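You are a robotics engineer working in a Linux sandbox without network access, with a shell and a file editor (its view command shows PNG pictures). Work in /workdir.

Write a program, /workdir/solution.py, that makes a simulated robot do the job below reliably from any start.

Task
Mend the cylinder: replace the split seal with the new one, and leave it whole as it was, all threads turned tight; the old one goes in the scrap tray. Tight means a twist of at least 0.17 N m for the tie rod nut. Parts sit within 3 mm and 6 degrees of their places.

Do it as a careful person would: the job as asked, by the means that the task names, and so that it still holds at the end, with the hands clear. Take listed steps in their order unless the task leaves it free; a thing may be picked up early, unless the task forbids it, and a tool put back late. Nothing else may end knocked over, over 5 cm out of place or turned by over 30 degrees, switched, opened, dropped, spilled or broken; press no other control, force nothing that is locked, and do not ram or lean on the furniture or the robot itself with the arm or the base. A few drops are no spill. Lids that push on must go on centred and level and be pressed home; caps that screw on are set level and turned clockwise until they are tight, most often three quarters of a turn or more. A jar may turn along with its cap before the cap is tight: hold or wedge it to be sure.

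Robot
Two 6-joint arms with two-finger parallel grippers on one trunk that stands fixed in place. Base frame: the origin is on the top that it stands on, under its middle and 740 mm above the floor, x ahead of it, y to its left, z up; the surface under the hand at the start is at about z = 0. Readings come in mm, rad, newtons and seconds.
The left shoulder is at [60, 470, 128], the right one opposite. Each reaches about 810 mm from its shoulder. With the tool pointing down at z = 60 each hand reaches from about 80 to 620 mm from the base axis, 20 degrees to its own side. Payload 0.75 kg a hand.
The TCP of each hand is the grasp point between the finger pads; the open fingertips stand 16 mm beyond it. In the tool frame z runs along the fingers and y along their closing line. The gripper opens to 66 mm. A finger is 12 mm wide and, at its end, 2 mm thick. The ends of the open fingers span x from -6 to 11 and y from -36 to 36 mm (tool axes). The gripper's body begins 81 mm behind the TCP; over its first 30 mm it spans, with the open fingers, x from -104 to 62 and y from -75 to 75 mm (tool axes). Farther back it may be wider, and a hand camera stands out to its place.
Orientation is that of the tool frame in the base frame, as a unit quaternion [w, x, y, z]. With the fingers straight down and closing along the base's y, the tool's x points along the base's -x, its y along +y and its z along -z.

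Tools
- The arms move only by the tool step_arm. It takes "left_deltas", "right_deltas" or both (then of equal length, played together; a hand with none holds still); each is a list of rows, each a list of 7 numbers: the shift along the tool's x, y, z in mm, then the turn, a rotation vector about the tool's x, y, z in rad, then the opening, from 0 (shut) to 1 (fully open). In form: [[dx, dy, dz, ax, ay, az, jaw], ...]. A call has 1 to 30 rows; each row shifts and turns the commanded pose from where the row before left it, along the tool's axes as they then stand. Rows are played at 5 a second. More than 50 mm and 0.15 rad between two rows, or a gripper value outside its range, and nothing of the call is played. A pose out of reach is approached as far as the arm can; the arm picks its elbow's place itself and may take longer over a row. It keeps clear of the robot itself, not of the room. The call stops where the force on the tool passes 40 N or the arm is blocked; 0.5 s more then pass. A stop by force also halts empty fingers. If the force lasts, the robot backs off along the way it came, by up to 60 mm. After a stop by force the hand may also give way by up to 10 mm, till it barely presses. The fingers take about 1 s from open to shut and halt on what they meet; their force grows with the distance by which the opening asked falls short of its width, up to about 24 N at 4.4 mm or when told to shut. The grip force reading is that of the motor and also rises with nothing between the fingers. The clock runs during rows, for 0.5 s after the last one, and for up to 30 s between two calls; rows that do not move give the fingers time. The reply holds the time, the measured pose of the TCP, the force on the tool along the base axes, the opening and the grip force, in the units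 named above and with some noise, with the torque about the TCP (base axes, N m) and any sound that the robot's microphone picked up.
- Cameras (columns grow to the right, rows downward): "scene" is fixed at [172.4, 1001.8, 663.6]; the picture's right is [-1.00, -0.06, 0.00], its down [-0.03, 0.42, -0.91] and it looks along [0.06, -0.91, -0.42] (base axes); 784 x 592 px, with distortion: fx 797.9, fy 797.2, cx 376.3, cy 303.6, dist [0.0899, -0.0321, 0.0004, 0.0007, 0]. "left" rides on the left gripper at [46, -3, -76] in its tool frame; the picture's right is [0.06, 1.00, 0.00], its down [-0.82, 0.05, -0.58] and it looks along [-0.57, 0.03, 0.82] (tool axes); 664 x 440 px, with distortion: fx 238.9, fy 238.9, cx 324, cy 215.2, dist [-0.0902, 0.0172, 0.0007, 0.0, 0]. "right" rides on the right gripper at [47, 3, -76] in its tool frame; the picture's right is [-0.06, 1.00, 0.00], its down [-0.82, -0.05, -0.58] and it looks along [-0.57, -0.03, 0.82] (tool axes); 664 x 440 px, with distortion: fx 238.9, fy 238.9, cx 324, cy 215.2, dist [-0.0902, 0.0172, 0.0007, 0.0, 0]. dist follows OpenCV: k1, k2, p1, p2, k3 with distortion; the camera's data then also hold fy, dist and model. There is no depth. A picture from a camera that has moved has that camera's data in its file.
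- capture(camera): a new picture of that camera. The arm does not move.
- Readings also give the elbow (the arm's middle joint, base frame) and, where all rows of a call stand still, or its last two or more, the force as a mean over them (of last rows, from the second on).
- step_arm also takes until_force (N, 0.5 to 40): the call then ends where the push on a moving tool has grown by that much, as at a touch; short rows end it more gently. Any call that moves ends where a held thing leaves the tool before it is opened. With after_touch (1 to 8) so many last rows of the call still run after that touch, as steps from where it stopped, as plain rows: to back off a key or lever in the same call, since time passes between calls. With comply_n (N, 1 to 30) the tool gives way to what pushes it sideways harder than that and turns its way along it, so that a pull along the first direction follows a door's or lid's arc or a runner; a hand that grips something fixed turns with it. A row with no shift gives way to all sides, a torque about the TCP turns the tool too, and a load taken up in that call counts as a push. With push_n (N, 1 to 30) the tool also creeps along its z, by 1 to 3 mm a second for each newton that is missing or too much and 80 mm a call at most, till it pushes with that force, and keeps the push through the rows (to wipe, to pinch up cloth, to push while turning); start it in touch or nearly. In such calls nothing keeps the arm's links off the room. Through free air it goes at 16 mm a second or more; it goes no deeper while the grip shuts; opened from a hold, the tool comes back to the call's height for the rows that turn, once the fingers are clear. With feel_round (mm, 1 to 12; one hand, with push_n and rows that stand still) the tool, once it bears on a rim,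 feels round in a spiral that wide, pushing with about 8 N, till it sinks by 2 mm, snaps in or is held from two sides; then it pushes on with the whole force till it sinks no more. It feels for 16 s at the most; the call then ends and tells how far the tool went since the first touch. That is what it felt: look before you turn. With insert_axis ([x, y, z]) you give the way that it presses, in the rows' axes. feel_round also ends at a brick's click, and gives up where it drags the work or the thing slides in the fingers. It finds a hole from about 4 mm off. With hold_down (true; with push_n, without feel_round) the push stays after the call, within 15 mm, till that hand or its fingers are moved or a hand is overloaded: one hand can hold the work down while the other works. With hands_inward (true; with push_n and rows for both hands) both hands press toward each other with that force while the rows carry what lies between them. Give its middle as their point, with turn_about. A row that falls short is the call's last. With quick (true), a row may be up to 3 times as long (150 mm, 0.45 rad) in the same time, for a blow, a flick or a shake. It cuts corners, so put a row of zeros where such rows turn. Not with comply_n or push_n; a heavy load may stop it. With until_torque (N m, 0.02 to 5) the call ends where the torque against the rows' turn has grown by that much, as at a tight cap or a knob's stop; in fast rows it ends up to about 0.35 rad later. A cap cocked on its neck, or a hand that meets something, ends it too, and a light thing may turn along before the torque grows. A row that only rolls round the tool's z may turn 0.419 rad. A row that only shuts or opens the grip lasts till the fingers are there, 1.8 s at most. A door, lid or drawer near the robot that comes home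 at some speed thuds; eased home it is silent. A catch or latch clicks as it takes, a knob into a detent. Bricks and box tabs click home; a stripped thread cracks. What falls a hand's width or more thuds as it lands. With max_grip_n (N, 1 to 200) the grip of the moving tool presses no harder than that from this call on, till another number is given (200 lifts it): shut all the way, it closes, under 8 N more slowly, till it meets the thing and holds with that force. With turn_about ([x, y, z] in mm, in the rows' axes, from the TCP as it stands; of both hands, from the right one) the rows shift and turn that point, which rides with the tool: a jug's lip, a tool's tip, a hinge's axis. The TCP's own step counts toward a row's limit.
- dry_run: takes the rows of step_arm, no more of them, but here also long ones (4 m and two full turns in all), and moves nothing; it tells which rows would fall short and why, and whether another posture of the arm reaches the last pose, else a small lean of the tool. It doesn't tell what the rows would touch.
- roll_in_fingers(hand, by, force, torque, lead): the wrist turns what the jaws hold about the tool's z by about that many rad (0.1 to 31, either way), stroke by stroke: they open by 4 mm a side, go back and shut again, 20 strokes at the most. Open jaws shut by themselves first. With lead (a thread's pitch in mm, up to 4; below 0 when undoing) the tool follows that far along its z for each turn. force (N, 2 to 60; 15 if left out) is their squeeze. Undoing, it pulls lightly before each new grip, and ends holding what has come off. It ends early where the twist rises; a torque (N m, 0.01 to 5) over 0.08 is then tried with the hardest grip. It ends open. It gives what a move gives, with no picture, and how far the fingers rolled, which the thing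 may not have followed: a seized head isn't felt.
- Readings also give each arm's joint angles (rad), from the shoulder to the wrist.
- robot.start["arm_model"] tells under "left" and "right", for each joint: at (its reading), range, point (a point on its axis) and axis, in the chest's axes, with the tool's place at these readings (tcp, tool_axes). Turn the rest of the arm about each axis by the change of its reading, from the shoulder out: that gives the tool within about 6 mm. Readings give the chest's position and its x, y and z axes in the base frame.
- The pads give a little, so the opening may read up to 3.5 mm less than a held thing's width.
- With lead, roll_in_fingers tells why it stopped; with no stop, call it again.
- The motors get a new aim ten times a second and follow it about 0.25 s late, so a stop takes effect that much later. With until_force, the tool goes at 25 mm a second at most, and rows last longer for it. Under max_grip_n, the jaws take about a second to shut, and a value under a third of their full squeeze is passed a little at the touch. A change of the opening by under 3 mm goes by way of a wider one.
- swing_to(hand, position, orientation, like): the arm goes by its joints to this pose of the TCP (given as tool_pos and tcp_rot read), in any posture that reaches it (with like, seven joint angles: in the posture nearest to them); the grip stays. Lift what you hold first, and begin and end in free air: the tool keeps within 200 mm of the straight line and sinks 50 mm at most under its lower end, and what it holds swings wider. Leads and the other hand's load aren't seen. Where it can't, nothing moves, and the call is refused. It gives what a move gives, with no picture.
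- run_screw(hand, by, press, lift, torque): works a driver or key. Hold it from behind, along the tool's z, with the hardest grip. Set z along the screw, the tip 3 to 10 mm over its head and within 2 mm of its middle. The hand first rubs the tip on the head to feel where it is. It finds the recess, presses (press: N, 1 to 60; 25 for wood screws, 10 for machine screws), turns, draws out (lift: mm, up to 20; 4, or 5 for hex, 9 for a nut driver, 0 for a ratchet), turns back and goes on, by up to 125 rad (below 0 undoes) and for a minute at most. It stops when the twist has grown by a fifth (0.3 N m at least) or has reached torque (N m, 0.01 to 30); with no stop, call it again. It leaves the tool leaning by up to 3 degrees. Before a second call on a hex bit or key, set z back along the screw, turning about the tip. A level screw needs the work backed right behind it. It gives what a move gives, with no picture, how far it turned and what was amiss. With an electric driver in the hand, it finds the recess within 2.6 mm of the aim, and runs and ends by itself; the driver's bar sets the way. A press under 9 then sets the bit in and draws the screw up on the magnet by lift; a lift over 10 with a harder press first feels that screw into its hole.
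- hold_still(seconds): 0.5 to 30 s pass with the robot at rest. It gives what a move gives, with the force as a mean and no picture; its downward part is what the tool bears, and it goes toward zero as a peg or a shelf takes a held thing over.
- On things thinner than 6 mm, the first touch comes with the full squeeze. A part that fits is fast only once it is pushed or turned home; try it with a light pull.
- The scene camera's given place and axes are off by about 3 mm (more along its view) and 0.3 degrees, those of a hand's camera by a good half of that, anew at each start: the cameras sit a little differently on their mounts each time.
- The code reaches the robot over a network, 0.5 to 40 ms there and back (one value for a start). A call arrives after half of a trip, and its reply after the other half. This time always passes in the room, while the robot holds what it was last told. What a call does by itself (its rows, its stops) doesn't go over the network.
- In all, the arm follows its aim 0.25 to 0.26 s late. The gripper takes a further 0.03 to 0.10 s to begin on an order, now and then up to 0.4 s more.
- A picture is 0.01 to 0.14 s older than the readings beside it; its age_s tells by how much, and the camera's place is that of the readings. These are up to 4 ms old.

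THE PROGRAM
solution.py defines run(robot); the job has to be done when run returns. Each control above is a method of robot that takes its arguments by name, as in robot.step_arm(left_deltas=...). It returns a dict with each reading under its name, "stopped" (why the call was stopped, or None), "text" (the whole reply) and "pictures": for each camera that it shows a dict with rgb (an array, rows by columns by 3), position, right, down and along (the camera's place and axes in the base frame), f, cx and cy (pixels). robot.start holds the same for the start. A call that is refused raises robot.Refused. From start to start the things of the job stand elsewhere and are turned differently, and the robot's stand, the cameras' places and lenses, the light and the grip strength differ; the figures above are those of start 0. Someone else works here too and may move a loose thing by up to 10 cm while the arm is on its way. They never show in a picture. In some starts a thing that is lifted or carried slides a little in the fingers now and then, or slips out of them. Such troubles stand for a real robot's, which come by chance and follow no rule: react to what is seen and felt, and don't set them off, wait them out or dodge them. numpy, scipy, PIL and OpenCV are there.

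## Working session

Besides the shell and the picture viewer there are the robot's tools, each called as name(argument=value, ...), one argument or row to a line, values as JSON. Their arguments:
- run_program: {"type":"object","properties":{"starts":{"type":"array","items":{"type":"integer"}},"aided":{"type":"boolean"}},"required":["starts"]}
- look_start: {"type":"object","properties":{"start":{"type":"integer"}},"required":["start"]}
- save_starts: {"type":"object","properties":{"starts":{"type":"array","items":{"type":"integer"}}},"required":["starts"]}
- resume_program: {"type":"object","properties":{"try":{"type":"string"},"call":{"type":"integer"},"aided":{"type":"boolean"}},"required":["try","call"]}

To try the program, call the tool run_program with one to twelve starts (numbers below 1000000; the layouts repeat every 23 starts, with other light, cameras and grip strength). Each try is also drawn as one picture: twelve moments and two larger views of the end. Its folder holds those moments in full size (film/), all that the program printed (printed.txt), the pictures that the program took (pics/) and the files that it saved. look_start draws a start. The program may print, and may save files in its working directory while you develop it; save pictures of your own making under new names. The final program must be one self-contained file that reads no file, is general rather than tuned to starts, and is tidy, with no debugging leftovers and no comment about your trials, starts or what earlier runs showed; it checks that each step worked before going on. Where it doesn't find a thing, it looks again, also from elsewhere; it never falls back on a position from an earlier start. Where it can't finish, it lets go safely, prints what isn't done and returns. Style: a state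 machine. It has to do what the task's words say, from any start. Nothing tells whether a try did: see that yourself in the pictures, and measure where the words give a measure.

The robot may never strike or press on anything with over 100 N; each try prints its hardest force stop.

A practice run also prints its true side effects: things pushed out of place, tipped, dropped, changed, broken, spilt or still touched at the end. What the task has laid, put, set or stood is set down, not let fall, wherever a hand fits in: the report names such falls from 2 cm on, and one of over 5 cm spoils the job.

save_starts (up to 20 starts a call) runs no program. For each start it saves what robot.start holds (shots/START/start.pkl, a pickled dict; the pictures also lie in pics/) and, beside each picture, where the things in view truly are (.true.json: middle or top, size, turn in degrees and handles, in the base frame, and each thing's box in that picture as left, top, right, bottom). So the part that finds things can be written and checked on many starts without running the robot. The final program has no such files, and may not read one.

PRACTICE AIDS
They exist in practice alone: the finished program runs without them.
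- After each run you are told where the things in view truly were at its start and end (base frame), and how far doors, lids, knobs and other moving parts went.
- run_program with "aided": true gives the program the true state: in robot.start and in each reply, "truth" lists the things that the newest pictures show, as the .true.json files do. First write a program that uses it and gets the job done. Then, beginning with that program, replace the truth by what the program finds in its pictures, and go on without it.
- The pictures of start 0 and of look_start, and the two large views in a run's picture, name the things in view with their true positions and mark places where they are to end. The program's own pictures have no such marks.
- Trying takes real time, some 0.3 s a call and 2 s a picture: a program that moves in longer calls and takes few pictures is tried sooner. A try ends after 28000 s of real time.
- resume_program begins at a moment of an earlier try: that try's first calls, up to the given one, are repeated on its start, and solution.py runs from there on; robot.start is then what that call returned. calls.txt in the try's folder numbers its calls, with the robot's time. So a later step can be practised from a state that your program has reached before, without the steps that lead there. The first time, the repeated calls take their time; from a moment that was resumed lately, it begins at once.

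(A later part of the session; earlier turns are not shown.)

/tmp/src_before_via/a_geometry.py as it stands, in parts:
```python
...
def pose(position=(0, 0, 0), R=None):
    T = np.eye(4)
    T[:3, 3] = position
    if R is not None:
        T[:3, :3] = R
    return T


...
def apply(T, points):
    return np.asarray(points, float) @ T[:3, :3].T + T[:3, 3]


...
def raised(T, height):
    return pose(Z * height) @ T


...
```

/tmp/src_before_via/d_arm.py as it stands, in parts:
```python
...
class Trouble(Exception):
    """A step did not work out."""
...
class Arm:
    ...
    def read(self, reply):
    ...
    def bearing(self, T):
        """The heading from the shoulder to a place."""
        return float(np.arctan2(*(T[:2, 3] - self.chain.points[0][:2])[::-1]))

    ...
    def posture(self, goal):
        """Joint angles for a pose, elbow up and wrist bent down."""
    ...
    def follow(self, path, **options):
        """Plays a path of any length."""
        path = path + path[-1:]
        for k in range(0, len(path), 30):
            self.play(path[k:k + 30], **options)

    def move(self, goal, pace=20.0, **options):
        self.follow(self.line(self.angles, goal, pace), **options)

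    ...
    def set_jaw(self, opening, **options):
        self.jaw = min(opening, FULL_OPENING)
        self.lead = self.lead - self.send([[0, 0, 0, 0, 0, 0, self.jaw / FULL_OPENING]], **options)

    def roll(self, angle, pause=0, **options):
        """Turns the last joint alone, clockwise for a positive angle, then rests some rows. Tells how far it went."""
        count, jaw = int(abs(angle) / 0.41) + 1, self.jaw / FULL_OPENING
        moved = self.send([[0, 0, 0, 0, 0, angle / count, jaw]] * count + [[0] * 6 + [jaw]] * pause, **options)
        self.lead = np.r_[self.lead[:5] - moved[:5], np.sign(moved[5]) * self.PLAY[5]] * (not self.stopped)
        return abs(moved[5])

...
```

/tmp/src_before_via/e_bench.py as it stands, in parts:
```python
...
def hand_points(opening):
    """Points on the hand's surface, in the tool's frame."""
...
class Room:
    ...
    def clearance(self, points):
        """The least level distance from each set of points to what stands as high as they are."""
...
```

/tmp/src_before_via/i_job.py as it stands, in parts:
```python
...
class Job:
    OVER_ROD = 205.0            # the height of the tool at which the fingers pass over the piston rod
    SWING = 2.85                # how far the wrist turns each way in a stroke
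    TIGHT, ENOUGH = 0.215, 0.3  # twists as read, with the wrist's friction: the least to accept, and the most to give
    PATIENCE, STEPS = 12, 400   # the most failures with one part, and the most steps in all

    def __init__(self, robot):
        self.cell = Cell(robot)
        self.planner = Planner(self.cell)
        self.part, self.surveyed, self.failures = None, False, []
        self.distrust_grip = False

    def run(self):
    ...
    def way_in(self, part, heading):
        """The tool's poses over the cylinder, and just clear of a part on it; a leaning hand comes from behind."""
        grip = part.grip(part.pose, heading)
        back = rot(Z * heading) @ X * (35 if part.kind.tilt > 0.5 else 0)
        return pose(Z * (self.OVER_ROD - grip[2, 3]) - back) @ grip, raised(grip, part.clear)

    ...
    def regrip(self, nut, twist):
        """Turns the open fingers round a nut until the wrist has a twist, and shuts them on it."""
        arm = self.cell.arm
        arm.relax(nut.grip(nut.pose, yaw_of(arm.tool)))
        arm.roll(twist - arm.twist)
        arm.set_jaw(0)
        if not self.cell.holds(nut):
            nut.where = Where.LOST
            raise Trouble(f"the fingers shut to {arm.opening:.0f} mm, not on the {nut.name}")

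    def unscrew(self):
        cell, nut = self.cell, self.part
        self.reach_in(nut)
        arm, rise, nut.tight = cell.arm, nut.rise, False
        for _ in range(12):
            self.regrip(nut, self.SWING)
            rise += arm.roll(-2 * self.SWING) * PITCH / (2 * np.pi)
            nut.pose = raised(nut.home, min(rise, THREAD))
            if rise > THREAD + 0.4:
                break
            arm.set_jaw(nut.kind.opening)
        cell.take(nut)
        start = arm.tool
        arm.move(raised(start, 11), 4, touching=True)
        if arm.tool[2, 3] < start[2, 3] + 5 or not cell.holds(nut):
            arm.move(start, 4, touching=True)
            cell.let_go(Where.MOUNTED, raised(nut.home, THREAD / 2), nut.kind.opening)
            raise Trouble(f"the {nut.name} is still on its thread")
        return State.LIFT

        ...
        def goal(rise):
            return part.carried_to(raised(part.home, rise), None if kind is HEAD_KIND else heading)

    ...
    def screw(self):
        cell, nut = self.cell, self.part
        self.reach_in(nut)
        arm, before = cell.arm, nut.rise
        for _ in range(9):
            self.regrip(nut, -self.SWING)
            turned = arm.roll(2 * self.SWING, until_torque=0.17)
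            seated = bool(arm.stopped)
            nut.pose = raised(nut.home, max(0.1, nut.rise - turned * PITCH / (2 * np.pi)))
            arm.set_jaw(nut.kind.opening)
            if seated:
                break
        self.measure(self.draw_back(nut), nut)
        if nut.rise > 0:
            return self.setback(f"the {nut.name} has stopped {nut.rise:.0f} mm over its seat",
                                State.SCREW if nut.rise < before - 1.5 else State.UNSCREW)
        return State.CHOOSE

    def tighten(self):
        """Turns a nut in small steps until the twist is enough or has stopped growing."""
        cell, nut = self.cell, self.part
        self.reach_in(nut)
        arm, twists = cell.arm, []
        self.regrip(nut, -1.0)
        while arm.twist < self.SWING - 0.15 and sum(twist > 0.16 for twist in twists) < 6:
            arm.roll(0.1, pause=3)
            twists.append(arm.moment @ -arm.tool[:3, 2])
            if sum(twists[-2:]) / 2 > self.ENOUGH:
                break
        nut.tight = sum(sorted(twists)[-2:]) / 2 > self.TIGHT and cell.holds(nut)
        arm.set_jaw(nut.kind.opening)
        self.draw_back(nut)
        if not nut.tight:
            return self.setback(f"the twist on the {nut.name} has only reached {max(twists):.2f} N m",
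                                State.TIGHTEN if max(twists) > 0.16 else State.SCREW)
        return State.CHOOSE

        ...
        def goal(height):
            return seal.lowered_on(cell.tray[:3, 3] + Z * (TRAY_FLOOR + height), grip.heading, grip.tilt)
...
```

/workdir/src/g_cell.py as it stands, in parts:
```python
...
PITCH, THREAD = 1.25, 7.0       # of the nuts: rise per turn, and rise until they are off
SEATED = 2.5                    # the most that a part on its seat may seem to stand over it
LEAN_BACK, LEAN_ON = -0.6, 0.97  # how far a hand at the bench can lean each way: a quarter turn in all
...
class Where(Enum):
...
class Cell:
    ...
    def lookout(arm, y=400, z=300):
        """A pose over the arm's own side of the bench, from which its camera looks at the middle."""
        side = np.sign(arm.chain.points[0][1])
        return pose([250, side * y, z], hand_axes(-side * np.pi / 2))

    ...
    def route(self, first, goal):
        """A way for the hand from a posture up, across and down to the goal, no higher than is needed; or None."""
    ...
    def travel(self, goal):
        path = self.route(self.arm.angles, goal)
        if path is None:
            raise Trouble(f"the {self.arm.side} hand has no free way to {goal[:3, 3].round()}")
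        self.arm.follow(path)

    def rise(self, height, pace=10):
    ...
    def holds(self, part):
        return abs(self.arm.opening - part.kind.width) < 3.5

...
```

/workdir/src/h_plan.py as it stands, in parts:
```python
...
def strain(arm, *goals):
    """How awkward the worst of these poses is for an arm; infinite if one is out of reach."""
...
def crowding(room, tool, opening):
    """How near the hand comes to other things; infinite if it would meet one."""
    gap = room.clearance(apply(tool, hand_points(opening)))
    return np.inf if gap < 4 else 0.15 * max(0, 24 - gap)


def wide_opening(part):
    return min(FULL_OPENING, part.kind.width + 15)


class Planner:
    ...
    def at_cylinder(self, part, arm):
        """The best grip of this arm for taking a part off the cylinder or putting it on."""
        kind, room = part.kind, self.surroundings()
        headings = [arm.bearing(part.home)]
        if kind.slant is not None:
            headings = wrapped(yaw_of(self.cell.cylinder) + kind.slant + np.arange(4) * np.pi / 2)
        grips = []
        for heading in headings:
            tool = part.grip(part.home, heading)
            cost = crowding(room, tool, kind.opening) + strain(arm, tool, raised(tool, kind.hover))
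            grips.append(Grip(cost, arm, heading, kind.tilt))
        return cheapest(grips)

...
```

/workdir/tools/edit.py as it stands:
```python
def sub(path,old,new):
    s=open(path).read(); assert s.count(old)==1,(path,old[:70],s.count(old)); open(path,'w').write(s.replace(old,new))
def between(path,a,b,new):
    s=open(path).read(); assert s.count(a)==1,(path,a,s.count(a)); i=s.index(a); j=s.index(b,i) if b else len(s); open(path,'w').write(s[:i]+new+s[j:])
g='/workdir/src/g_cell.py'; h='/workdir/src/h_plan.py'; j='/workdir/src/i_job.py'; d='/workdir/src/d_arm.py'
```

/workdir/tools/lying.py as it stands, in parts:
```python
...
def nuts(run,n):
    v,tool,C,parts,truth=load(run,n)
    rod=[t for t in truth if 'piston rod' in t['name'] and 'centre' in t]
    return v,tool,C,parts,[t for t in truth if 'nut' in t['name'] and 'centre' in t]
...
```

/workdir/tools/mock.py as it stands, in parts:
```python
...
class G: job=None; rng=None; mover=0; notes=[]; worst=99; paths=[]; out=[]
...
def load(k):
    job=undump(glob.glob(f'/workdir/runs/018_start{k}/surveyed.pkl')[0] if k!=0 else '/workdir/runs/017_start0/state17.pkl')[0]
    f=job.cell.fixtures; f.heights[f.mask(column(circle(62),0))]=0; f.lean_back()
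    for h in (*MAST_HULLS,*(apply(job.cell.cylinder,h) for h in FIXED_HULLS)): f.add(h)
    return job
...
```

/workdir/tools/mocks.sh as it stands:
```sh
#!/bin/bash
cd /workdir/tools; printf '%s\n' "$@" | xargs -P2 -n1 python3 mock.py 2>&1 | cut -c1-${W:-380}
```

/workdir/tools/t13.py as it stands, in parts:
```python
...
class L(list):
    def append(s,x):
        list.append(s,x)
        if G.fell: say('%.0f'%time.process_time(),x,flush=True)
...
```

```bash
cd /workdir && python3 - <<'EOF'
import sys; sys.path.insert(0,'tools')
from edit import *
sub(g,'''        path = self.route(self.arm.angles, goal)
        if path is None:
            raise Trouble(f"the {self.arm.side} hand has no free way to {goal[:3, 3].round()}")
        self.arm.follow(path)
''','''        """Takes the hand to the goal: directly, or else by way of a place where it has room to turn."""
        arm = self.arm
        for stops in ([], [self.lookout(arm, 230, 290)], [self.lookout(arm)]):
            path = [arm.angles]
            for stop in (*stops, goal):
                leg = path and self.route(path[-1], stop)
                path = leg and path + leg
            if path:
                return arm.follow(path[1:])
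        raise Trouble(f"the {arm.side} hand has no free way to {goal[:3, 3].round()}")
''')
sub(g,'''SEATED = 2.5 ''','''OVER_ROD = 205.0                # the height of the tool at which the fingers pass over the piston rod
SEATED = 2.5 ''')
sub(j,'''    OVER_ROD = 205.0            # the height of the tool at which the fingers pass over the piston rod
''','')
s=open(j).read().replace('self.OVER_ROD','OVER_ROD'); open(j,'w').write(s)
sub(h,'''            cost = crowding(room, tool, kind.opening) + strain(arm, tool, raised(tool, kind.hover))
''','''            top = raised(tool, max(kind.hover + 4, OVER_ROD - tool[2, 3]))
            cost = crowding(room, tool, kind.opening) + strain(arm, tool, top)
''')
EOF
cat > tools/t53.py <<'EOF'
from mock import *
for k in map(int,sys.argv[1:]):
    job=G.job=load(k); c=job.cell; res=[]; G.state='x'; G.elbow=9
    for p in job.nuts+[job.head,job.barrel]: p.where=Where.SCRAPPED
    room=c.room(); rng=np.random.default_rng(k); n=0; bad=[]; direct=0
    while n<40:
        arm=c.arm=c.arms[rng.integers(2)]; part=[job.nuts[0],job.barrel,job.new_seal][rng.integers(3)]
        spot=np.r_[rng.uniform(40,330),rng.uniform(-300,300),0]
        if room.clearance(spot[None]+Z*5)<np.linalg.norm(part.kind.corners,axis=1).max()+12: continue
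        h=arm.bearing(pose(spot))+rng.uniform(-2.6,2.6)
        tool=raised(part.grip(pose(spot),h),part.clear+25)
        if crowding(room,part.grip(pose(spot),h),wide_opening(part))+strain(arm,tool)>4: continue
        target=[job.nuts[1],job.barrel,job.old_seal][rng.integers(3)]
        grip=job.planner.at_cylinder(target,arm)
        if not grip: continue
        high,_=job.way_in(target,grip.heading); arm.opening=wide_opening(part); n+=1
        q=arm.posture(tool); direct+=c.route(q,high) is None
        for a,b,w in ((q,high,'out'),(arm.posture(high),tool,'in'),(q,c.lookout(arm),'look')):
            arm.angles=a
            try: c.travel(b)
            except Trouble: bad.append((w,arm.side[0],part.name[:3],spot[:2].round().tolist(),round(np.degrees(h)),round(float(room.clearance(apply(tool,hand_points(arm.opening))))),target.name[:3]))
    say(k,c.cylinder[:2,3].round(),'direct fails',direct,bad,flush=True)
EOF
cd tools && (timeout 550 python3 t53.py 0 24 25 26 & timeout 550 python3 t53.py 28 29 33 34; wait)
```

```text
0 [243.   0.] direct fails 1 []
28 [ 249. -101.] direct fails 1 []
24 [ 247. -104.] direct fails 5 []
29 [ 238. -102.] direct fails 2 []
33 [247.  -2.] direct fails 0 []
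25 [ 235. -100.] direct fails 4 []
```

```bash
cd /workdir; grep -n "Setback" -B22 -A40 runs/023_start7/log.txt | cut -c1-220 | head -120
```

```text
82-  travel r 179 181 [  58.4 -217.8   51.3] heading 90 q [1.53, -0.14, 2.37, 0.07, 0.97, 0.05] miss [-0.2  1.4 -1.2]
83-  sight 182 r 66 66 64 55 64 65 56 62 46 56 0.00/0 fix [0. 0. 0. 0. 0. 0.] at [  58.2 -216.4   50.1] load [  58.  -216.2   24.8 -145.7    2.2] slid [-0.1  0.  -0.9  0.  -2.4  0. ] [([58.0, -217.0], [23.0, 45.0], -123.
84-  move 183 z 20.3 miss [ 1.3 -0.6  5.   0.8 -0.4  0.4] F [-0.9 -6.3 25.5]
85-  sight 187 r 0.00/0 fix [0. 0. 0. 0. 0. 0.] at [  61.3 -219.2   69.7]
86-  standing third nut True 0.96/54 [  60.7 -218.5    1.  -145.7    0. ] [([61.0, -219.0], [0.0, 22.0], -124.0, 0)] None
87-== UNSCREW fourth nut call 187 t 397.0 cpu 97
88-  travel r 188 189 [ 271. -128.  205.] heading 58 q [0.98, 0.14, 1.46, 0.07, 1.57, 0.06] miss [-1.2 -0.3 -0.4]
89-  sight 190 r 0.88/368 fix [-0.1  0.1  0.2  0.   0.1 -0. ] at [ 269.6 -128.3  204.7]
90-  sight 192 r 0.86/388 fix [ 0.2 -0.1  0.1 -0.  -0.   0. ] at [ 272.4 -128.5  176.3]
91-  settle True 2 [ 0.6  0.3 -2.3 -0.1 -0.1  0. ]
92-  move 195 z 159.0 miss [-0.5 -0.7 -1.3 -0.2  0.   0.2] F [0.9 2.1 5.6]
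93-  settle True 1 [ 0.3  0.5 -1.6  0.2 -0.   0.1]
94-  roll 200 -5.70 5.69 M -0.05 w 21.7 g 33.6 [ 272.3 -126.2  159. ]
95-  roll 205 -5.70 5.68 M -0.06 w 21.8 g 33.3 [ 272.5 -125.9  160.2]
96-  roll 210 -5.70 5.69 M -0.05 w 21.9 g 33.1 [ 272.7 -125.6  162. ]
97-  roll 215 -5.70 5.68 M -0.07 w 21.7 g 32.9 [ 272.7 -125.8  163.2]
98-  roll 220 -5.70 5.68 M -0.04 w 22.1 g 32.6 [ 272.5 -125.7  164.7]
99-  roll 225 -5.70 5.68 M 0.01 w 21.7 g 33.1 [ 273.  -125.5  166.5]
100-  roll 230 -5.70 5.68 M 0.02 w 22.1 g 33.0 [ 272.8 -125.3  167. ]
101-  take 232 22.1 33.2 [-0.2 -0.  11. ]
102-  move 233 z 178.0 miss [-0.1 -0.7 -6.3 -0.4  0.1  0.2] F [-0.6 -0.2 -8.7]
103-  move 234 z 167.0 miss [ 0.1 -0.3 -0.2  0.2 -0.2  0.1] F [ 6.   6.8 16.4]
104:   PRINT Setback: the fourth nut is still on its thread.
105-   FAILED -> RECOVER
106-== RECOVER fourth nut call 236 t 480.0 cpu 99
107-  move 239 z 205.0 miss [-0.2 -1.1 -3.7 -0.2  0.1  0.6] F [-0.3 -0.8 -8. ]
108-== UNSCREW fourth nut call 239 t 483.3 cpu 99
109-  travel r 240 242 [ 271. -128.  205.] heading 58 q [0.98, 0.15, 1.46, 0.06, 1.56, 0.07] miss [ 1.2 -0.4 -1.7]
110-  sight 243 r 0.80/365 fix [-0.  -0.1  0.1  0.   0.  -0. ] at [ 272.2 -128.5  203.4]
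111-  sight 245 r 0.85/386 fix [ 0.1 -0.  -0.1  0.  -0.  -0. ] at [ 270.7 -127.9  179.3]
112-  mounted fourth nut 0.94/66 0.93/67 0.93/67 True rise 7.6 [-0.1 -0.1  7.6 -0.1  0.1 -0. ] [([271.0, -128.0], [139.0, 161.0], 25.0, 0)] [([243.0, -100.0], [22.0, 174.0], -90.0, 0)]
113-  settle True 0 [-0.3  0.1 -2.2 -0.2  0.2  0.2]
114-  move 246 z 166.6 miss [ 0.7  0.1 -0.1 -0.  -0.1  0.2] F [1.1 2.4 6.1]
115-  settle True 2 [-0.4 -0.1 -2.  -0.1  0.3 -0.3]
116-   ! 252 ['stopped in row 7 (right hand): the held thing left the tool; the commanded pose is now the measured one']
117-  roll 252 -5.70 2.13 M -0.07 w 0.0 g 25.6 [ 255.2 -119.   165.6]
118-  take 255 27.9 0.0 [-0.2 -0.  11. ]
119:   PRINT Setback: the fingers shut to 0 mm, not on the fourth nut.
120-   FAILED -> RECOVER
121-== RECOVER fourth nut call 255 t 506.7 cpu 101
122-  move 258 z 205.0 miss [-0.6 -1.5 -2.3 -0.8  0.4 -1.6] F [-1.9 -1.2 -8.2]
123-== UNSCREW fourth nut call 258 t 509.9 cpu 101
124-  travel r 259 260 [ 271. -128.  205.] heading 58 q [0.98, 0.15, 1.46, 0.06, 1.58, 0.09] miss [ 0.7 -1.7 -1. ]
125-  sight 261 r 0.88/366 fix [-0.2 -0.3 -0.2  0.1  0.   0. ] at [ 271.5 -130.   203.9]
126-  sight 263 r 0.87/381 fix [ 0.   0.1  0.1  0.1 -0.   0. ] at [ 271.6 -126.6  183.8]
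127-  mounted fourth nut 0.90/63 0.89/63 0.89/63 True rise 6.9 [-0.  -0.1  6.9 -0.1  0.4 -0. ] [([271.0, -128.0], [139.0, 161.0], -13.0, 0)] [([243.0, -100.0], [22.0, 174.0], -87.0, 0)]
128-  settle True 1 [-0.4  0.7 -4.5 -0.2  0.3  0.1]
129-  move 265 z 165.9 miss [ 0.8  0.4 -4.1 -0.2  0.1  0. ] F [2.2 2.7 5.9]
130-  settle True 2 [-0.4 -0.1 -0.8 -0.2  0.  -0.1]
131-  roll 271 -5.70 5.68 M 0.03 w 21.9 g 33.2 [ 273.1 -125.6  165.7]
132-  take 273 21.9 33.0 [-0.2 -0.   9.9]
133-  move 274 z 176.9 miss [-0.6 -1.  -1.7 -0.2  0.1  0.1] F [ 0.4  0.1 -7.6]
134-== LIFT fourth nut call 274 t 530.3 cpu 102
135-  move 275 z 192.9 miss [-1.5  1.3 -1.3  0.1 -0.1  0.2] F [-0.4  0.8 -8.3]
136-  sight 276 r 64 64 64 65 65 65 65 65 33 65 0.86/384 fix [ 0.2 -0.1  0.5  0.   0.   0. ] at [ 269.8 -126.6  192.1] load [ 269.4 -126.9  166.7    0.2    1.4] slid [-0.3 -0.1 -1.5  0.2 -1.5  0. ] [([269.0, -127.0], [16
137-== PARK fourth nut call 276 t 531.9 cpu 103
138-  travel r 276 279 [ 403.4 -412.6   50.4] heading -47 q [0.12, 0.16, 1.99, 0.09, 1.04, 1.04] miss [ 1.1 -0.  -1. ]
139-  sight 280 r 66 66 69 68 67 68 69 68 30 70 0.00/0 fix [0. 0. 0. 0. 0. 0.] at [ 404.5 -412.6   49.5] load [ 404.4 -412.6   23.9   87.5    0.8] slid [ 0.  -0.   0.2  0.1  0.7  0. ] [([405.0, -413.0], [24.0, 46.0], 40.
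140-  move 281 z 20.6 miss [ 1.8  0.3  4.7  0.1 -0.3 -0.3] F [ 0.  -1.  18.3]
141-  sight 285 r 0.00/0 fix [0. 0. 0. 0. 0. 0.] at [ 402.9 -410.8   68. ]
142-  standing fourth nut True 1.00/54 [ 405.1 -412.     0.2   87.     0. ] [([406.0, -412.0], [0.0, 22.0], 39.0, 0)] None
143-== GRIP head call 285 t 555.9 cpu 107
144-  travel r 286 288 [243.4 -99.2 205. ] heading 64 q [1.07, 0.02, 1.65, 0.07, 1.25, 0.06] miss [-0.1  0.2 -2.4]
145-  sight 289 r 0.82/342 fix [-0.3 -0.2  0.   0.1 -0.   0. ] at [243.  -99.2 202.7]
146-  sight 291 r 0.77/373 fix [ 0.1 -0.2  0.3 -0.   0.  -0.1] at [245.  -99.7 173.3]
147-  settle True 1 [ 0.6 -0.1 -2.5 -0.3  0.1 -0. ]
148-  move 293 z 152.6 miss [-0.3  0.7 -2.5 -0.1  0.2  0. ] F [ 1.8  3.3 14.1]
149-  settle True 1 [-0.1  0.5 -2.4 -0.   0.1  0.1]
150-  sight 295 r 0.80/382 fix [-0.  -0.   0.1 -0.  -0.  -0.1] at [243.3 -98.7 150.2]
151-  settle True 4 [ 0.6 -0.6 -0.6  0.1 -0.   0. ]
152-  take 301 29.5 32.8 [ 3.2  0.  10.1]
153-== LIFT head call 301 t 578.3 cpu 109
154-  move 302 z 181.1 miss [ 0.8  0.4 -7.2 -0.7  0.2 -0.2] F [  1.2   0.7 -10.1]
155-  sight 303 r 0.87/373 0.72/174 fix [-0.1 -0.1 -0.1 -0.1  0.   0. ] at [244.  -99.2 173.8] load [ 243.4 -100.5  131.6   -0.3    1. ] slid [ 0.2  0.1 -0.4 -0.3  0.2  0.1] [([238.0, -100.0], [131.0, 171.0], -90.0, 1)]
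156-  move 304 z 201.2 miss [ 0.2 -0.9  2.  -0.4 -0.2  0.1] F [ 2.2  2.  -8.6]
157-  sight 305 r 0.84/373 0.81/185 fix [-0.   0.1 -0.   0.1 -0.  -0. ] at [ 243.4 -100.   203.2] load [ 243.3 -101.   161.     0.     0.4] slid [ 0.   0.  -0.  -0.   0.1 -0. ] [([237.0, -101.0], [161.0, 201.0], -90.0, 1
158-  move 306 z 236.2 miss [ 0.  -0.1 -0.5  0.1  0.2 -0.2] F [ -0.1   1.  -10.4]
159-  sight 307 r 0.84/374 0.69/192 fix [ 0.   0.3  0.  -0.  -0.1  0. ] at [243.3 -99.1 235.8] load [242.9 -99.7 193.5  -0.2   0.2] slid [-0.   0.   0.  -0.  -0.  -0.1] [([237.0, -100.0], [194.0, 233.0], -90.0, 0)]
```

```bash
cd /workdir && for s in 4 6 7 10 11 29 46 48 49 51 54 55; do echo "-- $s"; grep -B1 "== LIFT .*nut" runs/023_start$s/log.txt | grep "move" | awk '{print}' | cut -c1-120; done
```

```text
-- 4
  move 64 z 182.2 miss [ 0.1 -1.   1.8 -0.3 -0.2 -0.1] F [-5.5 14.5 -6. ]
  move 124 z 181.2 miss [-0.5 -0.3  0.1 -0.2  0.2 -0. ] F [-0.7 -2.9 -8.1]
  move 181 z 181.1 miss [ 0.5 -1.2 -1.  -0.3 -0.1 -0.1] F [-0.6  0.2 -7.8]
  move 239 z 182.6 miss [ 0.9  0.9  0.3  0.3 -0.2 -0. ] F [ -5.9 -13.   -7.6]
-- 6
  move 63 z 178.5 miss [ 0.2 -0.3 -1.9 -0.2  0.  -0.2] F [-0.6 -2.7 -7.9]
  move 117 z 178.4 miss [ 0.1 -0.  -1.9  0.   0.  -0.1] F [ 0.  -0.6 -7.8]
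  move 173 z 178.2 miss [-0.  -0.   0.2 -0.3  0.2  0.3] F [-0.2  0.2 -5.8]
  move 229 z 178.6 miss [-0.2 -0.1 -1.4 -0.1  0.1  0. ] F [-0.1  0.7 -6.9]
-- 7
  move 63 z 181.6 miss [ 0.1 -0.3  0.7 -0.2  0.1 -0.2] F [-1.  -1.2 -8.3]
  move 122 z 179.0 miss [-0.5 -0.3 -2.8 -0.4  0.2  0.1] F [ 1.1  1.7 -7.4]
  move 177 z 177.6 miss [ 0.4  0.5 -1.1 -0.1 -0.  -0. ] F [-2.  -3.9 -7.9]
  move 274 z 176.9 miss [-0.6 -1.  -1.7 -0.2  0.1  0.1] F [ 0.4  0.1 -7.6]
-- 10
  move 63 z 179.1 miss [-0.8  1.1 -3.4  0.3  0.3  0. ] F [-4.5 11.9 -5.8]
  move 119 z 182.6 miss [ 0.6  0.7  1.7  0.2  0.1 -0. ] F [ 0.3 -0.1 -7.4]
  move 175 z 179.9 miss [-0.7 -0.2 -0.4  0.1 -0.  -0.1] F [ 0.5  0.6 -6.6]
  move 234 z 179.7 miss [-0.5 -1.  -2.  -0.3  0.1  0. ] F [ -4.9 -12.1  -6.1]
-- 11
  move 63 z 184.0 miss [-0.1  0.2 -2.7  0.  -0.  -0. ] F [-4.   9.6 -5.8]
  move 119 z 179.9 miss [ 0.4  1.   0.4  0.2 -0.1  0. ] F [ 0.3 -2.7 -6.3]
  move 175 z 181.2 miss [ 0.1 -1.   1.7 -0.2 -0.  -0.1] F [-0.6  0.5 -6.4]
  move 230 z 180.5 miss [ 0.2  0.4 -1.3  0.1 -0.1  0. ] F [-2.6 -8.4 -6.8]
-- 29
  move 61 z 179.2 miss [-0.  -0.5 -2.3 -0.3  0.2  0.2] F [-1.  -1.2 -7.8]
  move 115 z 179.1 miss [ 0.1  0.7 -0.9 -0.1 -0.  -0. ] F [ 0.7  0.4 -7. ]
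  move 172 z 181.1 miss [-0.6  1.4 -1.1  0.1 -0.   0.1] F [-1.1 -0.3 -7.5]
  move 229 z 178.3 miss [ 0.1  0.6  0.2 -0.1  0.2 -0. ] F [-0.9 -1.  -8. ]
-- 46
  move 62 z 181.0 miss [ 0.3 -0.5  2.4 -0.3 -0.1  0. ] F [-8.3 15.6 -6.5]
  move 115 z 180.7 miss [ 0.  -0.3  0.5 -0.1  0.1 -0. ] F [-1.3 -4.8 -7.2]
  move 170 z 180.9 miss [ 0.1 -0.1 -1.2 -0.2 -0.1 -0. ] F [ 0.9 -5.2 -5.5]
  move 225 z 184.3 miss [-0.2  0.5  0.3  0.1 -0.2  0.1] F [ -5.1 -13.4  -7.2]
-- 48
  move 63 z 178.5 miss [ 0.1 -0.8 -1.9 -0.4  0.1 -0. ] F [-0.5 -3.  -8.6]
  move 117 z 177.1 miss [-0.1 -1.  -2.6 -0.2  0.1  0.1] F [-0.2  2.1 -5.1]
  move 172 z 177.6 miss [-0.2  0.3 -0.6 -0.2  0.2  0.6] F [-0.4 -1.1 -6.6]
  move 225 z 176.6 miss [-0.2 -0.3 -4.4 -0.3  0.2  0. ] F [ 0.3 -0.1 -8.5]
-- 49
  move 65 z 182.2 miss [-0.   0.3  0.2 -0.1  0.1  0.1] F [-6.  13.6 -6.8]
  move 123 z 178.9 miss [ 0.1  0.7 -2.6  0.2 -0.  -0. ] F [-3.1 -3.6 -8.7]
  move 181 z 183.0 miss [ 0.5  0.1  2.   0.  -0.1  0. ] F [-1.1  3.9 -7.6]
  move 239 z 179.4 miss [-0.7 -1.  -2.3 -0.2  0.2 -0.2] F [ -7.  -15.1  -8.1]
-- 51
  move 63 z 179.0 miss [ 0.6 -0.4 -1.7 -0.2 -0.1  0. ] F [-2.  -2.1 -8.6]
  move 117 z 177.3 miss [-0.6  0.1 -2.1  0.1  0.1 -0. ] F [ 0.2  0.1 -7.8]
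  move 174 z 178.2 miss [-0.1 -0.2 -2.3 -0.1  0.   0. ] F [-0.6 -1.3 -7.6]
  move 227 z 177.3 miss [ 0.8  0.8 -1.8 -0.  -0.   0. ] F [ 0.4 -0.5 -7.1]
-- 54
  move 61 z 178.8 miss [ 0.8  0.7 -1.5  0.  -0.2  0. ] F [-1.1 -4.  -5.5]
  move 116 z 179.5 miss [ 0.7  0.5  1.1  0.3 -0.4 -0.2] F [ 0.1  1.3 -7.1]
  move 178 z 178.2 miss [-0.6 -1.7 -1.3 -0.2  0.  -0. ] F [ 0.9  0.8 -7.3]
  move 231 z 181.2 miss [ 0.1  0.6  1.7  0.4 -0.2 -0.1] F [ 1.   1.3 -6.1]
-- 55
  move 65 z 178.4 miss [-0.   0.4  0.1 -0.1  0.   0. ] F [-1.9 -3.3 -8. ]
  move 118 z 178.9 miss [-0.1  0.2 -1.3 -0.2  0.1  0.4] F [ 0.4 -0.5 -7.3]
  move 171 z 175.8 miss [ 0.4  1.  -0.8  0.   0.1 -0. ] F [-1.1 -5.1 -7.4]
  move 226 z 176.1 miss [ 0.4  0.  -1.6 -0.4  0.   1. ] F [-1.7 -1.9 -7.2]
```

```bash
cd /workdir && grep -B4 "still on its thread" runs/0*/log.txt | cut -c1-170 | head -40; grep -n "PRINT\|  ! " runs/023_start10/log.txt | cut -c1-200
```

```text
runs/023_start7/log.txt-  roll 230 -5.70 5.68 M 0.02 w 22.1 g 33.0 [ 272.8 -125.3  167. ]
runs/023_start7/log.txt-  take 232 22.1 33.2 [-0.2 -0.  11. ]
runs/023_start7/log.txt-  move 233 z 178.0 miss [-0.1 -0.7 -6.3 -0.4  0.1  0.2] F [-0.6 -0.2 -8.7]
runs/023_start7/log.txt-  move 234 z 167.0 miss [ 0.1 -0.3 -0.2  0.2 -0.2  0.1] F [ 6.   6.8 16.4]
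runs/023_start7/log.txt:   PRINT Setback: the fourth nut is still on its thread.
155:   PRINT Setback: the barrel has left the fingers.
179:   ! 316 ['stopped in row 20 (left hand): the held thing left the tool; the commanded pose is now the measured one']
181:   PRINT Setback: stopped in row 20 (left hand): the held thing left the tool; the commanded pose is now the measured one.
375:   ! 588 ['stopped in row 14 (left hand): the torque grew by the amount asked; the commanded pose is now the measured one']
394:   ! 611 ['stopped in row 10 (right hand): the held thing left the tool; the commanded pose is now the measured one']
395:   PRINT Setback: stopped in row 10 (right hand): the held thing left the tool; the commanded pose is now the measured one.
502:   ! 755 ['stopped in row 7 (right hand): the torque grew by the amount asked; the commanded pose is now the measured one']
535:   ! 819 ['stopped in row 10 (left hand): the torque grew by the amount asked; the commanded pose is now the measured one']
568:   ! 886 ['stopped in row 14 (right hand): the torque grew by the amount asked; the commanded pose is now the measured one']
651:   PRINT The cylinder has its new seal and is whole and tight; the split seal is in the scrap tray.
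```

```bash
cd /workdir && sed -n '148,200p;388,420p' runs/023_start10/log.txt | cut -c1-230
```

```text
  settle True 0 [-0.5  0.2 -0.7  0.   0.3 -0. ]
  take 285 55.1 32.9 [2.4 0.  9.2]
== LIFT barrel call 285 t 547.3 cpu 112
  move 286 z 135.5 miss [ 0.8  0.1 -4.8  0.6  0.3 -0.3] F [-0.4 -1.2 -7.9]
  sight 287 l 0.80/205 0.77/432 fix [ 0.1 -0.2 -0.1  0.1 -0.   0. ] at [244.   -1.1 130.5] load [243.8   1.   59.   -0.    0.9] slid [ 0.3  0.1  0.1 -0.1  0.2  0. ] [([244.0, 0.0], [59.0, 140.0], -90.0, 1)]
  move 288 z 177.6 miss [-1.1  0.2  4.9 -0.3 -0.1 -0.1] F [ 1.5 -4.2 -4.5]
  sight 289 l  fix [0. 0. 0. 0. 0. 0.] at [242.   -0.9 182.4] load [242.1  -0.2 110.9   0.2   0.3] slid [0. 0. 0. 0. 0. 0.] [([243.0, 0.0], [34.0, 114.0], -88.0, 0)]
   PRINT Setback: the barrel has left the fingers.
   FAILED -> RECOVER
== RECOVER barrel call 289 t 552.4 cpu 112
  move 294 z 205.0 miss [ 0.2 -0.8  3.2 -0.4 -0.2 -0.3] F [-6.3 14.6 -6.3]
== SEARCH barrel call 294 t 557.5 cpu 112
  travel l 294 295 [220.6  55.9 270. ] heading -69 q [1.21, 0.34, 0.98, -0.02, 1.81, -0.04] miss [ 1.7 -0.4 -0.2]
  sight 296 l 0.68/536 fix [ 0.5  0.2 -0.2 -0.  -0.1  0.1] at [222.7  55.6 269.6]
  mounted barrel 87 87 12 24 0.44/142 True rise 0.0 [-0.1 -0.1 -0.  -0.  -0.1  0. ] [([243.0, 0.0], [34.0, 114.0], -88.0, 0)] [([243.0, 0.0], [22.0, 174.0], -90.0, 0)]
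== GRIP barrel call 296 t 559.5 cpu 113
  travel l 297 298 [243.  -2. 205.] heading -90 q [1.19, 0.42, 1.07, 0.04, 1.49, -0.42] miss [0.5 3.2 2.1]
  sight 299 l 0.70/644 fix [-0.2 -0.  -0.3 -0.   0.1 -0.1] at [243.3   1.2 206.8]
  sight 301 l 0.71/707 fix [ 0.  -0.2  0.3  0.  -0.   0. ] at [242.7  -3.2 167.4]
  sight 303 l 0.66/743 fix [-0.3 -0.2 -0.1  0.   0.1 -0. ] at [242.4  -1.6 135.8]
  settle True 0 [-0.6  0.4 -2.6  0.   0.2 -0. ]
  move 304 z 106.4 miss [ 1.  -1.   3.3  0.1  0.  -0. ] F [ 0.4 -0.9  4.5]
  settle True 1 [-0.5  0.1 -1.8  0.3  0.4  0.1]
  sight 306 l 0.70/783 fix [-0.  -0.1  0.1 -0.  -0.  -0.1] at [242.6  -2.  104.7]
  settle True 3 [-0.2  0.1 -0.8  0.5  0.6 -0.2]
  take 311 55.1 32.5 [2.7 0.  9.7]
== LIFT barrel call 311 t 575.3 cpu 114
  move 312 z 136.0 miss [-0.2 -0.2 -4.8  0.9  0.2 -0.4] F [ 0.3 -0.9 -8.8]
  sight 313 l 0.80/205 0.74/431 fix [ 0.  -0.1  0.   0.1  0.  -0. ] at [243.   -1.6 131.2] load [242.8   1.   58.8  -0.2   1.1] slid [ 0.1  0.2  0.4 -0.1  0.1  0.1] [([243.0, 0.0], [59.0, 140.0], -88.0, 1)]
  move 314 z 178.4 miss [0.3 0.7 1.1 0.1 0.1 0.2] F [ 1.  -2.2 -8.1]
  sight 315 l 0.82/233 0.77/321 fix [ 0.1 -0.1 -0.1 -0.   0.   0. ] at [243.5  -0.6 179.4] load [243.3   0.6 107.    0.4   0.1] slid [-0.1  0.   0.  -0.  -0.1  0. ] [([243.0, 1.0], [107.0, 187.0], -88.0, 0)]
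   ! 316 ['stopped in row 20 (left hand): the held thing left the tool; the commanded pose is now the measured one']
  move 316 z 269.4 miss [ 0.2 -2.5  0.5  0.3  0.1 -0. ] F [  4.2 -11.6   7.5]
   PRINT Setback: stopped in row 20 (left hand): the held thing left the tool; the commanded pose is now the measured one.
   FAILED -> RECOVER
== RECOVER barrel call 316 t 585.5 cpu 115
  move 321 z 270.2 miss [ 0.  0.  0. -0. -0.  0.] F [ 0.4 -0.4  0.1]
== SEARCH barrel call 321 t 590.2 cpu 115
  travel l 321 322 [221.1  53.8 270. ] heading -69 q [1.22, 0.35, 0.98, -0.02, 1.81, -0.03] miss [-1.   0.6 -2.2]
  sight 323 l 0.69/537 fix [ 0.3 -0.  -0.2 -0.  -0.1  0. ] at [220.4  54.4 267.5]
  mounted barrel 83 83 12 25 0.38/141 True rise 0.0 [-0.  -0.  -0.1  0.  -0.1  0. ] [([243.0, 0.0], [34.0, 114.0], -91.0, 0)] [([243.0, 0.0], [22.0, 174.0], -90.0, 0)]
== GRIP barrel call 323 t 591.9 cpu 116
  travel l 324 325 [243.  -2. 205.] heading -90 q [1.19, 0.43, 1.05, 0.04, 1.51, -0.42] miss [1.2 1.8 3.3]
  sight 326 l 0.70/641 fix [-0.3 -0.1 -0.4 -0.   0.1 -0. ] at [243.9  -0.2 207.9]
  sight 328 l 0.70/684 fix [-0.4 -0.   0.2 -0.   0.   0. ] at [243.6  -2.9 170.8]
  sight 330 l 0.70/741 fix [-0.1 -0.3  0.1  0.1 -0.  -0. ] at [242.9  -2.8 140.5]
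  settle True 0 [-0.1 -0.8  2.1  0.2  0.1  0.1]
  move 331 z 106.4 miss [ 0.4 -0.  -2.6  0.2 -0.1  0.1] F [ 1.1 -2.1  4.7]
  settle True 3 [ 0.1  0.5 -2.3 -0.1  0.2  0.2]
  sight 335 l 0.69/769 fix [-0.   0.   0.3  0.  -0.1 -0. ] at [243.2  -1.5 104.4]
  settle True 4 [-0.5 -0.4 -1.2 -0.8  0.1  0.1]
  take 341 55.0 32.7 [3.7 0.  8.2]
== LIFT barrel call 341 t 611.7 cpu 117
  move 601 z 28.0 miss [-0.7 -1.1 -0.7 -0.2  0.2 -0.4] F [0.2 0.6 4.4]
  settle True 5 [ 0.3 -0.5 -1.5  0.1 -0.  -0.2]
  take 608 21.3 32.5 [1.  0.  8.8]
== LIFT second nut call 608 t 1037.0 cpu 167
  sight 610 r 65 65 65 67 65 65 67 66 37 67 0.70/54 fix [ 0.   0.1  0.   0.  -0.  -0. ] at [ 242.2 -143.7   64.7] load [ 241.8 -143.    39.1  130.5    1.2] slid [ 0.  -0.1 -0.1  0.1 -0.9  0. ] [([241.0, -143.0], [38.0, 60.0], 147.
== FIT second nut call 610 t 1038.8 cpu 169
   ! 611 ['stopped in row 10 (right hand): the held thing left the tool; the commanded pose is now the measured one']
   PRINT Setback: stopped in row 10 (right hand): the held thing left the tool; the commanded pose is now the measured one.
   FAILED -> RECOVER
== RECOVER second nut call 611 t 1043.4 cpu 170
  move 616 z 180.9 miss [ 0.  -0.1 -0.2 -0.   0.  -0. ] F [2.1 5.2 3.6]
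== SEARCH second nut call 616 t 1047.7 cpu 170
  travel r 616 617 [ 213.6 -195.7  270. ] heading 61 q [1.08, -0.15, 1.6, -0.03, 1.67, -0.0] miss [-0.8 -0.8 -0.5]
  sight 618 r 0.87/208 fix [-0.3 -0.1 -0.  -0.   0.1  0.1] at [ 212.5 -196.7  269.5]
  standing second nut True 100 100 100 82 100 76 56 68 80 87 83 70 58 56 64 100 100 100 96 65 52 54 70 83 86 70 60 54 60 82 50 50 100 80 50 100 100 100 0 100 100 0 100 100 0 0 0 0 0 0 0 0 0 0 0 0 0 0 0 0 0 0 100 100 100 0 0 100 10
== FETCH second nut call 618 t 1053.5 cpu 173
  travel r 619 620 [ 355.2 -175.4   77.7] heading -180 q [0.92, 0.18, 1.89, -0.33, 0.88, -2.09] miss [-1.7 -0.4 -3.2]
  sight 621 r 0.00/0 fix [0. 0. 0. 0. 0. 0.] at [ 353.5 -175.8   74.5]
  standing second nut True 0.98/60 [ 360.9 -174.6   22.8   28.2  179.8] [([360.0, -175.0], [0.0, 22.0], 4.0, 180)] None
  sight 623 r 0.00/0 fix [0. 0. 0. 0. 0. 0.] at [ 354.4 -174.8   42.9]
  standing second nut True 1.00/78 [ 360.6 -174.5   22.1 -150.4  179.5] [([360.0, -175.0], [0.0, 22.0], 4.0, 180)] None
  settle True 0 [ 0.2 -0.3  0.3 -0.  -0.  -0.1]
  move 624 z 18.6 miss [-0.8 -0.5 -0.4 -0.4  0.2  0.1] F [0.  1.1 5.4]
  settle True 1 [ 0.2 -0.2 -0.4 -0.1 -0.3 -0.2]
  take 627 21.1 32.9 [ 1.4 -0.  14.6]
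== LIFT second nut call 627 t 1071.8 cpu 175
  sight 629 r 1.00/74 0.00/0 fix [0. 0. 0. 0. 0. 0.] at [ 355.  -173.1   34.3] load [ 361.8 -173.1   38.8 -150.2  177.5] slid [ 1.2  0.1 -0.8  0.  -1.6  0.1] [([361.0, -174.0], [16.0, 38.0], 4.0, 180)]
== PARK second nut call 629 t 1073.2 cpu 175
  travel r 629 631 [ 246.1 -144.2   42.2] heading 4 q [0.94, 0.35, 1.77, 0.24, 1.24, 0.72] miss [-1.2  0.4  0.2]
  sight 632 r 0.98/41 0.85/156 fix [ 0.3 -0.2  0.2  0.   0.1 -0.1] at [ 245.2 -143.9   42.6] load [ 238.7 -144.4   47.4   33.1  179.2] slid [-0.1 -0.1 -0.  -0.   0.7 -0.1] [([238.0, -144.0], [24.0, 47.0], -173.0, 178)]
  move 633 z 12.3 miss [-0.5  0.5  6.   0.3  0.3  0.1] F [ 3.1  0.9 20.4]
  sight 637 r 0.88/193 fix [-0.1 -0.1 -0.1 -0.1 -0.1  0. ] at [ 245.  -142.8   65.6]
  standing second nut True 0.98/63 [ 238.3 -144.3   23.4  154.4  179.9] [] None
```

```bash
cd /workdir && sed -n '421,475p' runs/023_start10/log.txt | cut -c1-230
```

```text
== FETCH second nut call 637 t 1092.4 cpu 178
  travel r 638 639 [ 232.2 -145.9   79. ] heading 15 q [1.55, 0.09, 2.33, -1.36, 0.94, 2.24] miss [ 0.1 -1.3  1.6]
  sight 640 r 0.72/300 fix [ 0.9 -1.   0.2 -0.2 -0.1 -0.4] at [ 233.2 -148.2   80.7]
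  standing second nut True 0.96/56 [ 236.1 -144.7   23.2  -57.4  180. ] [] None
  sight 642 r 0.61/214 fix [-0.4 -0.5 -0.2  0.2  0.1 -0. ] at [ 230.8 -147.3   44.3]
  standing second nut True 87 61 87 49 47 38 52 49 31 47 57 35 57 50 0.46/94 [ 236.6 -144.7   22.2 -117.1  179.8] [] None
  settle True 2 [ 0.1 -0.5 -2.  -0.  -0.3  0.5]
  move 645 z 18.8 miss [ 0.4  2.9  2.4  0.7 -0.2  0.2] F [-1.1 -2.5  4.2]
  settle True 1 [-0.  -0.7 -0.1 -0.3  0.2 -0.3]
  take 648 21.5 32.7 [ 7.3  0.  12.8]
== LIFT second nut call 648 t 1108.8 cpu 180
  sight 650 r 0.87/70 0.39/120 fix [0. 0. 0. 0. 0. 0.] at [ 231.4 -148.1   37.5] load [ 239.  -146.2   40.6 -117.7  179.1] slid [-0.3 -0.   1.5 -0.1 -0.3  0.7] [([238.0, -146.0], [19.0, 41.0], -173.0, 180)]
== PARK second nut call 650 t 1110.2 cpu 181
  travel r 650 652 [ 217.4 -143.5   44.3] heading 8 q [0.93, 0.46, 1.69, 0.38, 1.46, 0.6] miss [-2.   1.4  0.2]
  sight 653 r 0.87/70 0.96/55 fix [-0.  -0.2 -0.1 -0.1 -0.  -0.1] at [ 215.3 -142.3   44.4] load [ 218.4 -141.8   37.  -172.1   89.8] slid [ 0.1  0.1 -0.4  0.1 -0.2 -0.4] [([207.0, -143.0], [24.0, 50.0], 92.0, 89)]
  move 654 z 13.9 miss [-2.2  0.3  4.8  0.5  0.3  0.1] F [ 0.9  0.6 15.7]
  sight 658 r 1.00/53 fix [-0.2  0.   0.1  0.   0.   0. ] at [ 217.  -141.8   66.9]
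  standing second nut True 0.89/64 [ 217.8 -140.6   10.9 -172.8   89.9] [([206.0, -142.0], [-3.0, 25.0], 98.0, 90)] None
== FETCH second nut call 658 t 1134.1 cpu 191
  travel r 659 660 [ 206.3 -145.5   79.9] heading -83 q [1.17, 0.1, 1.96, -0.03, 1.06, 2.58] miss [-2.1 -1.3 -0.9]
  sight 661 r 0.79/57 fix [ 0.3 -0.3  0.2 -0.  -0.1 -0.1] at [ 204.5 -147.2   79.2]
  standing second nut True 1.00/61 [ 217.8 -140.1   12.8 -171.6   90. ] [([206.0, -142.0], [-3.0, 25.0], 98.0, 90)] None
  sight 663 r 0.94/48 fix [ 0.1  0.5  0.2 -0.  -0.   0.1] at [ 206.8 -144.7   45.4]
  standing second nut True 0.99/79 [ 218.1 -139.4   12.8 -171.7   90. ] [([206.0, -142.0], [-3.0, 25.0], 98.0, 90)] None
  settle True 0 [ 0.  -0.1 -1.3 -0.  -0.   0.1]
  move 664 z 22.8 miss [ 0.6 -0.5  0.4  0.1 -0.1 -0. ] F [0.2 2.2 5.7]
  settle True 0 [ 0.6 -0.5  0.4  0.1 -0.1 -0. ]
  take 666 21.8 33.1 [ 5.4 -5.  10.7]
== LIFT second nut call 666 t 1149.7 cpu 194
  sight 668 r 0.97/63 0.97/40 fix [ 0.   0.2  0.1  0.1 -0.   0. ] at [ 209.8 -146.    50.7] load [ 220.  -138.7   41.  -171.5   90. ] slid [ 0.4 -0.9 -1.1 -0.   0.2  0. ] [([208.0, -141.0], [24.0, 53.0], 98.0, 90)]
== PARK second nut call 668 t 1151.2 cpu 194
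  travel r 668 670 [ 209.4 -168.8   46.2] heading 92 q [1.13, 0.1, 2.07, -0.03, 0.95, -0.51] miss [-0.3 -0.8  1.9]
  sight 671 r 0.94/64 0.82/232 fix [ 0.2 -0.4 -0.4 -0.2 -0.   0.1] at [ 209.2 -170.    47.7] load [ 198.4 -176.3   36.7    2.4   89.9] slid [ 0.1 -0.   1.3  0.1 -0.3 -0. ] [([209.0, -174.0], [20.0, 49.0], -88.0, 90)]
  move 672 z 17.5 miss [-0.4  2.6  6.4  0.7 -0.3  0.1] F [-0.7 -3.5 21.1]
  sight 676 r 0.79/356 fix [-0.2 -0.1  0.2 -0.   0.   0.1] at [ 211.8 -163.5   74.6]
  standing second nut True 0.98/64 [ 199.1 -171.5   13.     2.1   90.1] [([209.0, -170.0], [-3.0, 25.0], -88.0, 90)] None
== FETCH second nut call 676 t 1173.3 cpu 202
  travel r 677 678 [ 219.6 -170.7   78.3] heading 2 q [0.86, 0.31, 1.8, 0.4, 1.46, 0.65] miss [-2.2  1.4 -0.9]
  sight 679 r 0.96/70 fix [ 0.1 -0.1 -0.  -0.1 -0.  -0.1] at [ 217.5 -169.3   77.4]
  standing second nut True 0.98/62 [ 199.1 -170.6   13.1    1.4   89.8] [([209.0, -170.0], [-3.0, 25.0], -88.0, 90)] None
  sight 681 r 0.87/71 fix [ 0.  -0.1  0.1  0.  -0.  -0. ] at [ 218.3 -169.4   44.1]
  standing second nut True 0.97/74 [ 198.6 -170.7   11.7    2.1   90.1] [([209.0, -170.0], [-3.0, 25.0], -88.0, 90)] None
  settle True 0 [-0.8  0.6  2.2 -0.2  0.2 -0.4]
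  move 682 z 17.9 miss [ 0.3 -0.1  0.1  0.2  0.1 -0.4] F [1.1 0.6 4.1]
  settle True 0 [ 0.3  0.   0.1  0.2  0.1 -0.4]
  take 684 21.7 32.7 [-0.4 -0.   7.5]
== LIFT second nut call 684 t 1186.8 cpu 203
  sight 686 r 0.97/95 0.92/74 fix [-0.1 -0.2  0.1  0.  -0.   0. ] at [ 220.1 -170.2   45.5] load [ 199.3 -171.    39.5    2.4   91. ] slid [ 0.  -0.2 -0.4  0.1  0.8 -0.6] [([210.0, -170.0], [24.0, 53.0], -88.0, 90)]
== PARK second nut call 686 t 1188.3 cpu 204
  travel r 686 688 [ 233.2 -144.9   45.7] heading 4 q [1.57, 0.28, 2.23, -1.28, 1.05, 2.38] miss [ 1.  -0.1 -0.3]
  sight 689 r 0.94/102 0.58/189 fix [ 0.3 -1.5  0.2  0.  -0.   0. ] at [ 234.5 -146.5   45.7] load [ 242.  -146.3   24.8    3.9    0.8] slid [-0.3 -0.1  1.   0.   0.6 -0. ] [([241.0, -145.0], [25.0, 48.0], -159.0, 2)]
  move 690 z 16.0 miss [ 1.5  1.9  4.6  0.8 -0.3  0.3] F [  0.5 -10.7  12.6]
  sight 694 r 0.71/242 fix [ 0.1 -0.1  0.4 -0.  -0.   0.3] at [ 236.3 -141.7   62.7]
  standing second nut True 0.98/81 [ 240.2 -141.4    0.6    4.3    0. ] [([241.0, -140.0], [0.0, 22.0], -158.0, 0)] None
== FETCH second nut call 694 t 1204.4 cpu 207
```

```bash
cd /workdir && python3 - <<'EOF'
import sys; sys.path.insert(0,'tools')
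from edit import *
sub(j,'''        arm.set_jaw(0)
        if not self.cell.holds(nut):
            nut.where = Where.LOST
            raise Trouble(f"the fingers shut to {arm.opening:.0f} mm, not on the {nut.name}")
''','''        arm.set_jaw(0)
        self.check_grip(nut)

    def turn(self, nut, angle, **options):
        """Turns the gripped nut, clockwise for a positive angle. Tells how far it has gone along its thread."""
        turned = self.cell.arm.roll(angle, **options)
        self.check_grip(nut)
        return turned * PITCH / (2 * np.pi)

    def check_grip(self, nut):
        if not self.cell.holds(nut):
            nut.where = Where.LOST
            raise Trouble(f"the fingers are {self.cell.arm.opening:.0f} mm apart, not on the {nut.name}")
''')
sub(j,'''            rise += arm.roll(-2 * self.SWING) * PITCH / (2 * np.pi)
''','''            rise += self.turn(nut, -2 * self.SWING)
''')
sub(j,'''        if arm.tool[2, 3] < start[2, 3] + 5 or not cell.holds(nut):
            arm.move(start, 4, touching=True)
''','''        if arm.force[2] < -self.TUG and arm.tool[2, 3] < start[2, 3] + 7:
            arm.move(start, 4, touching=True)
''')
sub(j,'''            turned = arm.roll(2 * self.SWING, until_torque=0.17)
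            seated = bool(arm.stopped)
            nut.pose = raised(nut.home, max(0.1, nut.rise - turned * PITCH / (2 * np.pi)))
''','''            sunk = self.turn(nut, 2 * self.SWING, until_torque=0.17)
            seated = bool(arm.stopped)
            nut.pose = raised(nut.home, max(0.1, nut.rise - sunk))
''')
sub(j,'''            arm.roll(0.1, pause=3)
''','''            self.turn(nut, 0.1, pause=3)
''')
sub(j,''' > self.TIGHT and cell.holds(nut)
''',''' > self.TIGHT
''')
sub(j,'''    PATIENCE, STEPS''','''    TUG = 15.0                  # a pull that is more than the friction of the arm
    PATIENCE, STEPS''')
EOF
sed -n '/def unscrew/,/def grip/p' src/i_job.py
```

```text
    def unscrew(self):
        cell, nut = self.cell, self.part
        self.reach_in(nut)
        arm, rise, nut.tight = cell.arm, nut.rise, False
        for _ in range(12):
            self.regrip(nut, self.SWING)
            rise += self.turn(nut, -2 * self.SWING)
            nut.pose = raised(nut.home, min(rise, THREAD))
            if rise > THREAD + 0.4:
                break
            arm.set_jaw(nut.kind.opening)
        cell.take(nut)
        start = arm.tool
        arm.move(raised(start, 11), 4, touching=True)
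        if arm.force[2] < -self.TUG and arm.tool[2, 3] < start[2, 3] + 7:
            arm.move(start, 4, touching=True)
            cell.let_go(Where.MOUNTED, raised(nut.home, THREAD / 2), nut.kind.opening)
            raise Trouble(f"the {nut.name} is still on its thread")
        return State.LIFT

    def grip(self):
```

```bash
cd /workdir && time timeout 570 tools/mocks.sh 0 24 25 26 27 28 29 30 31 32
```

```text
real	9m30.030s
user	0m0.009s
sys	0m0.012s
```

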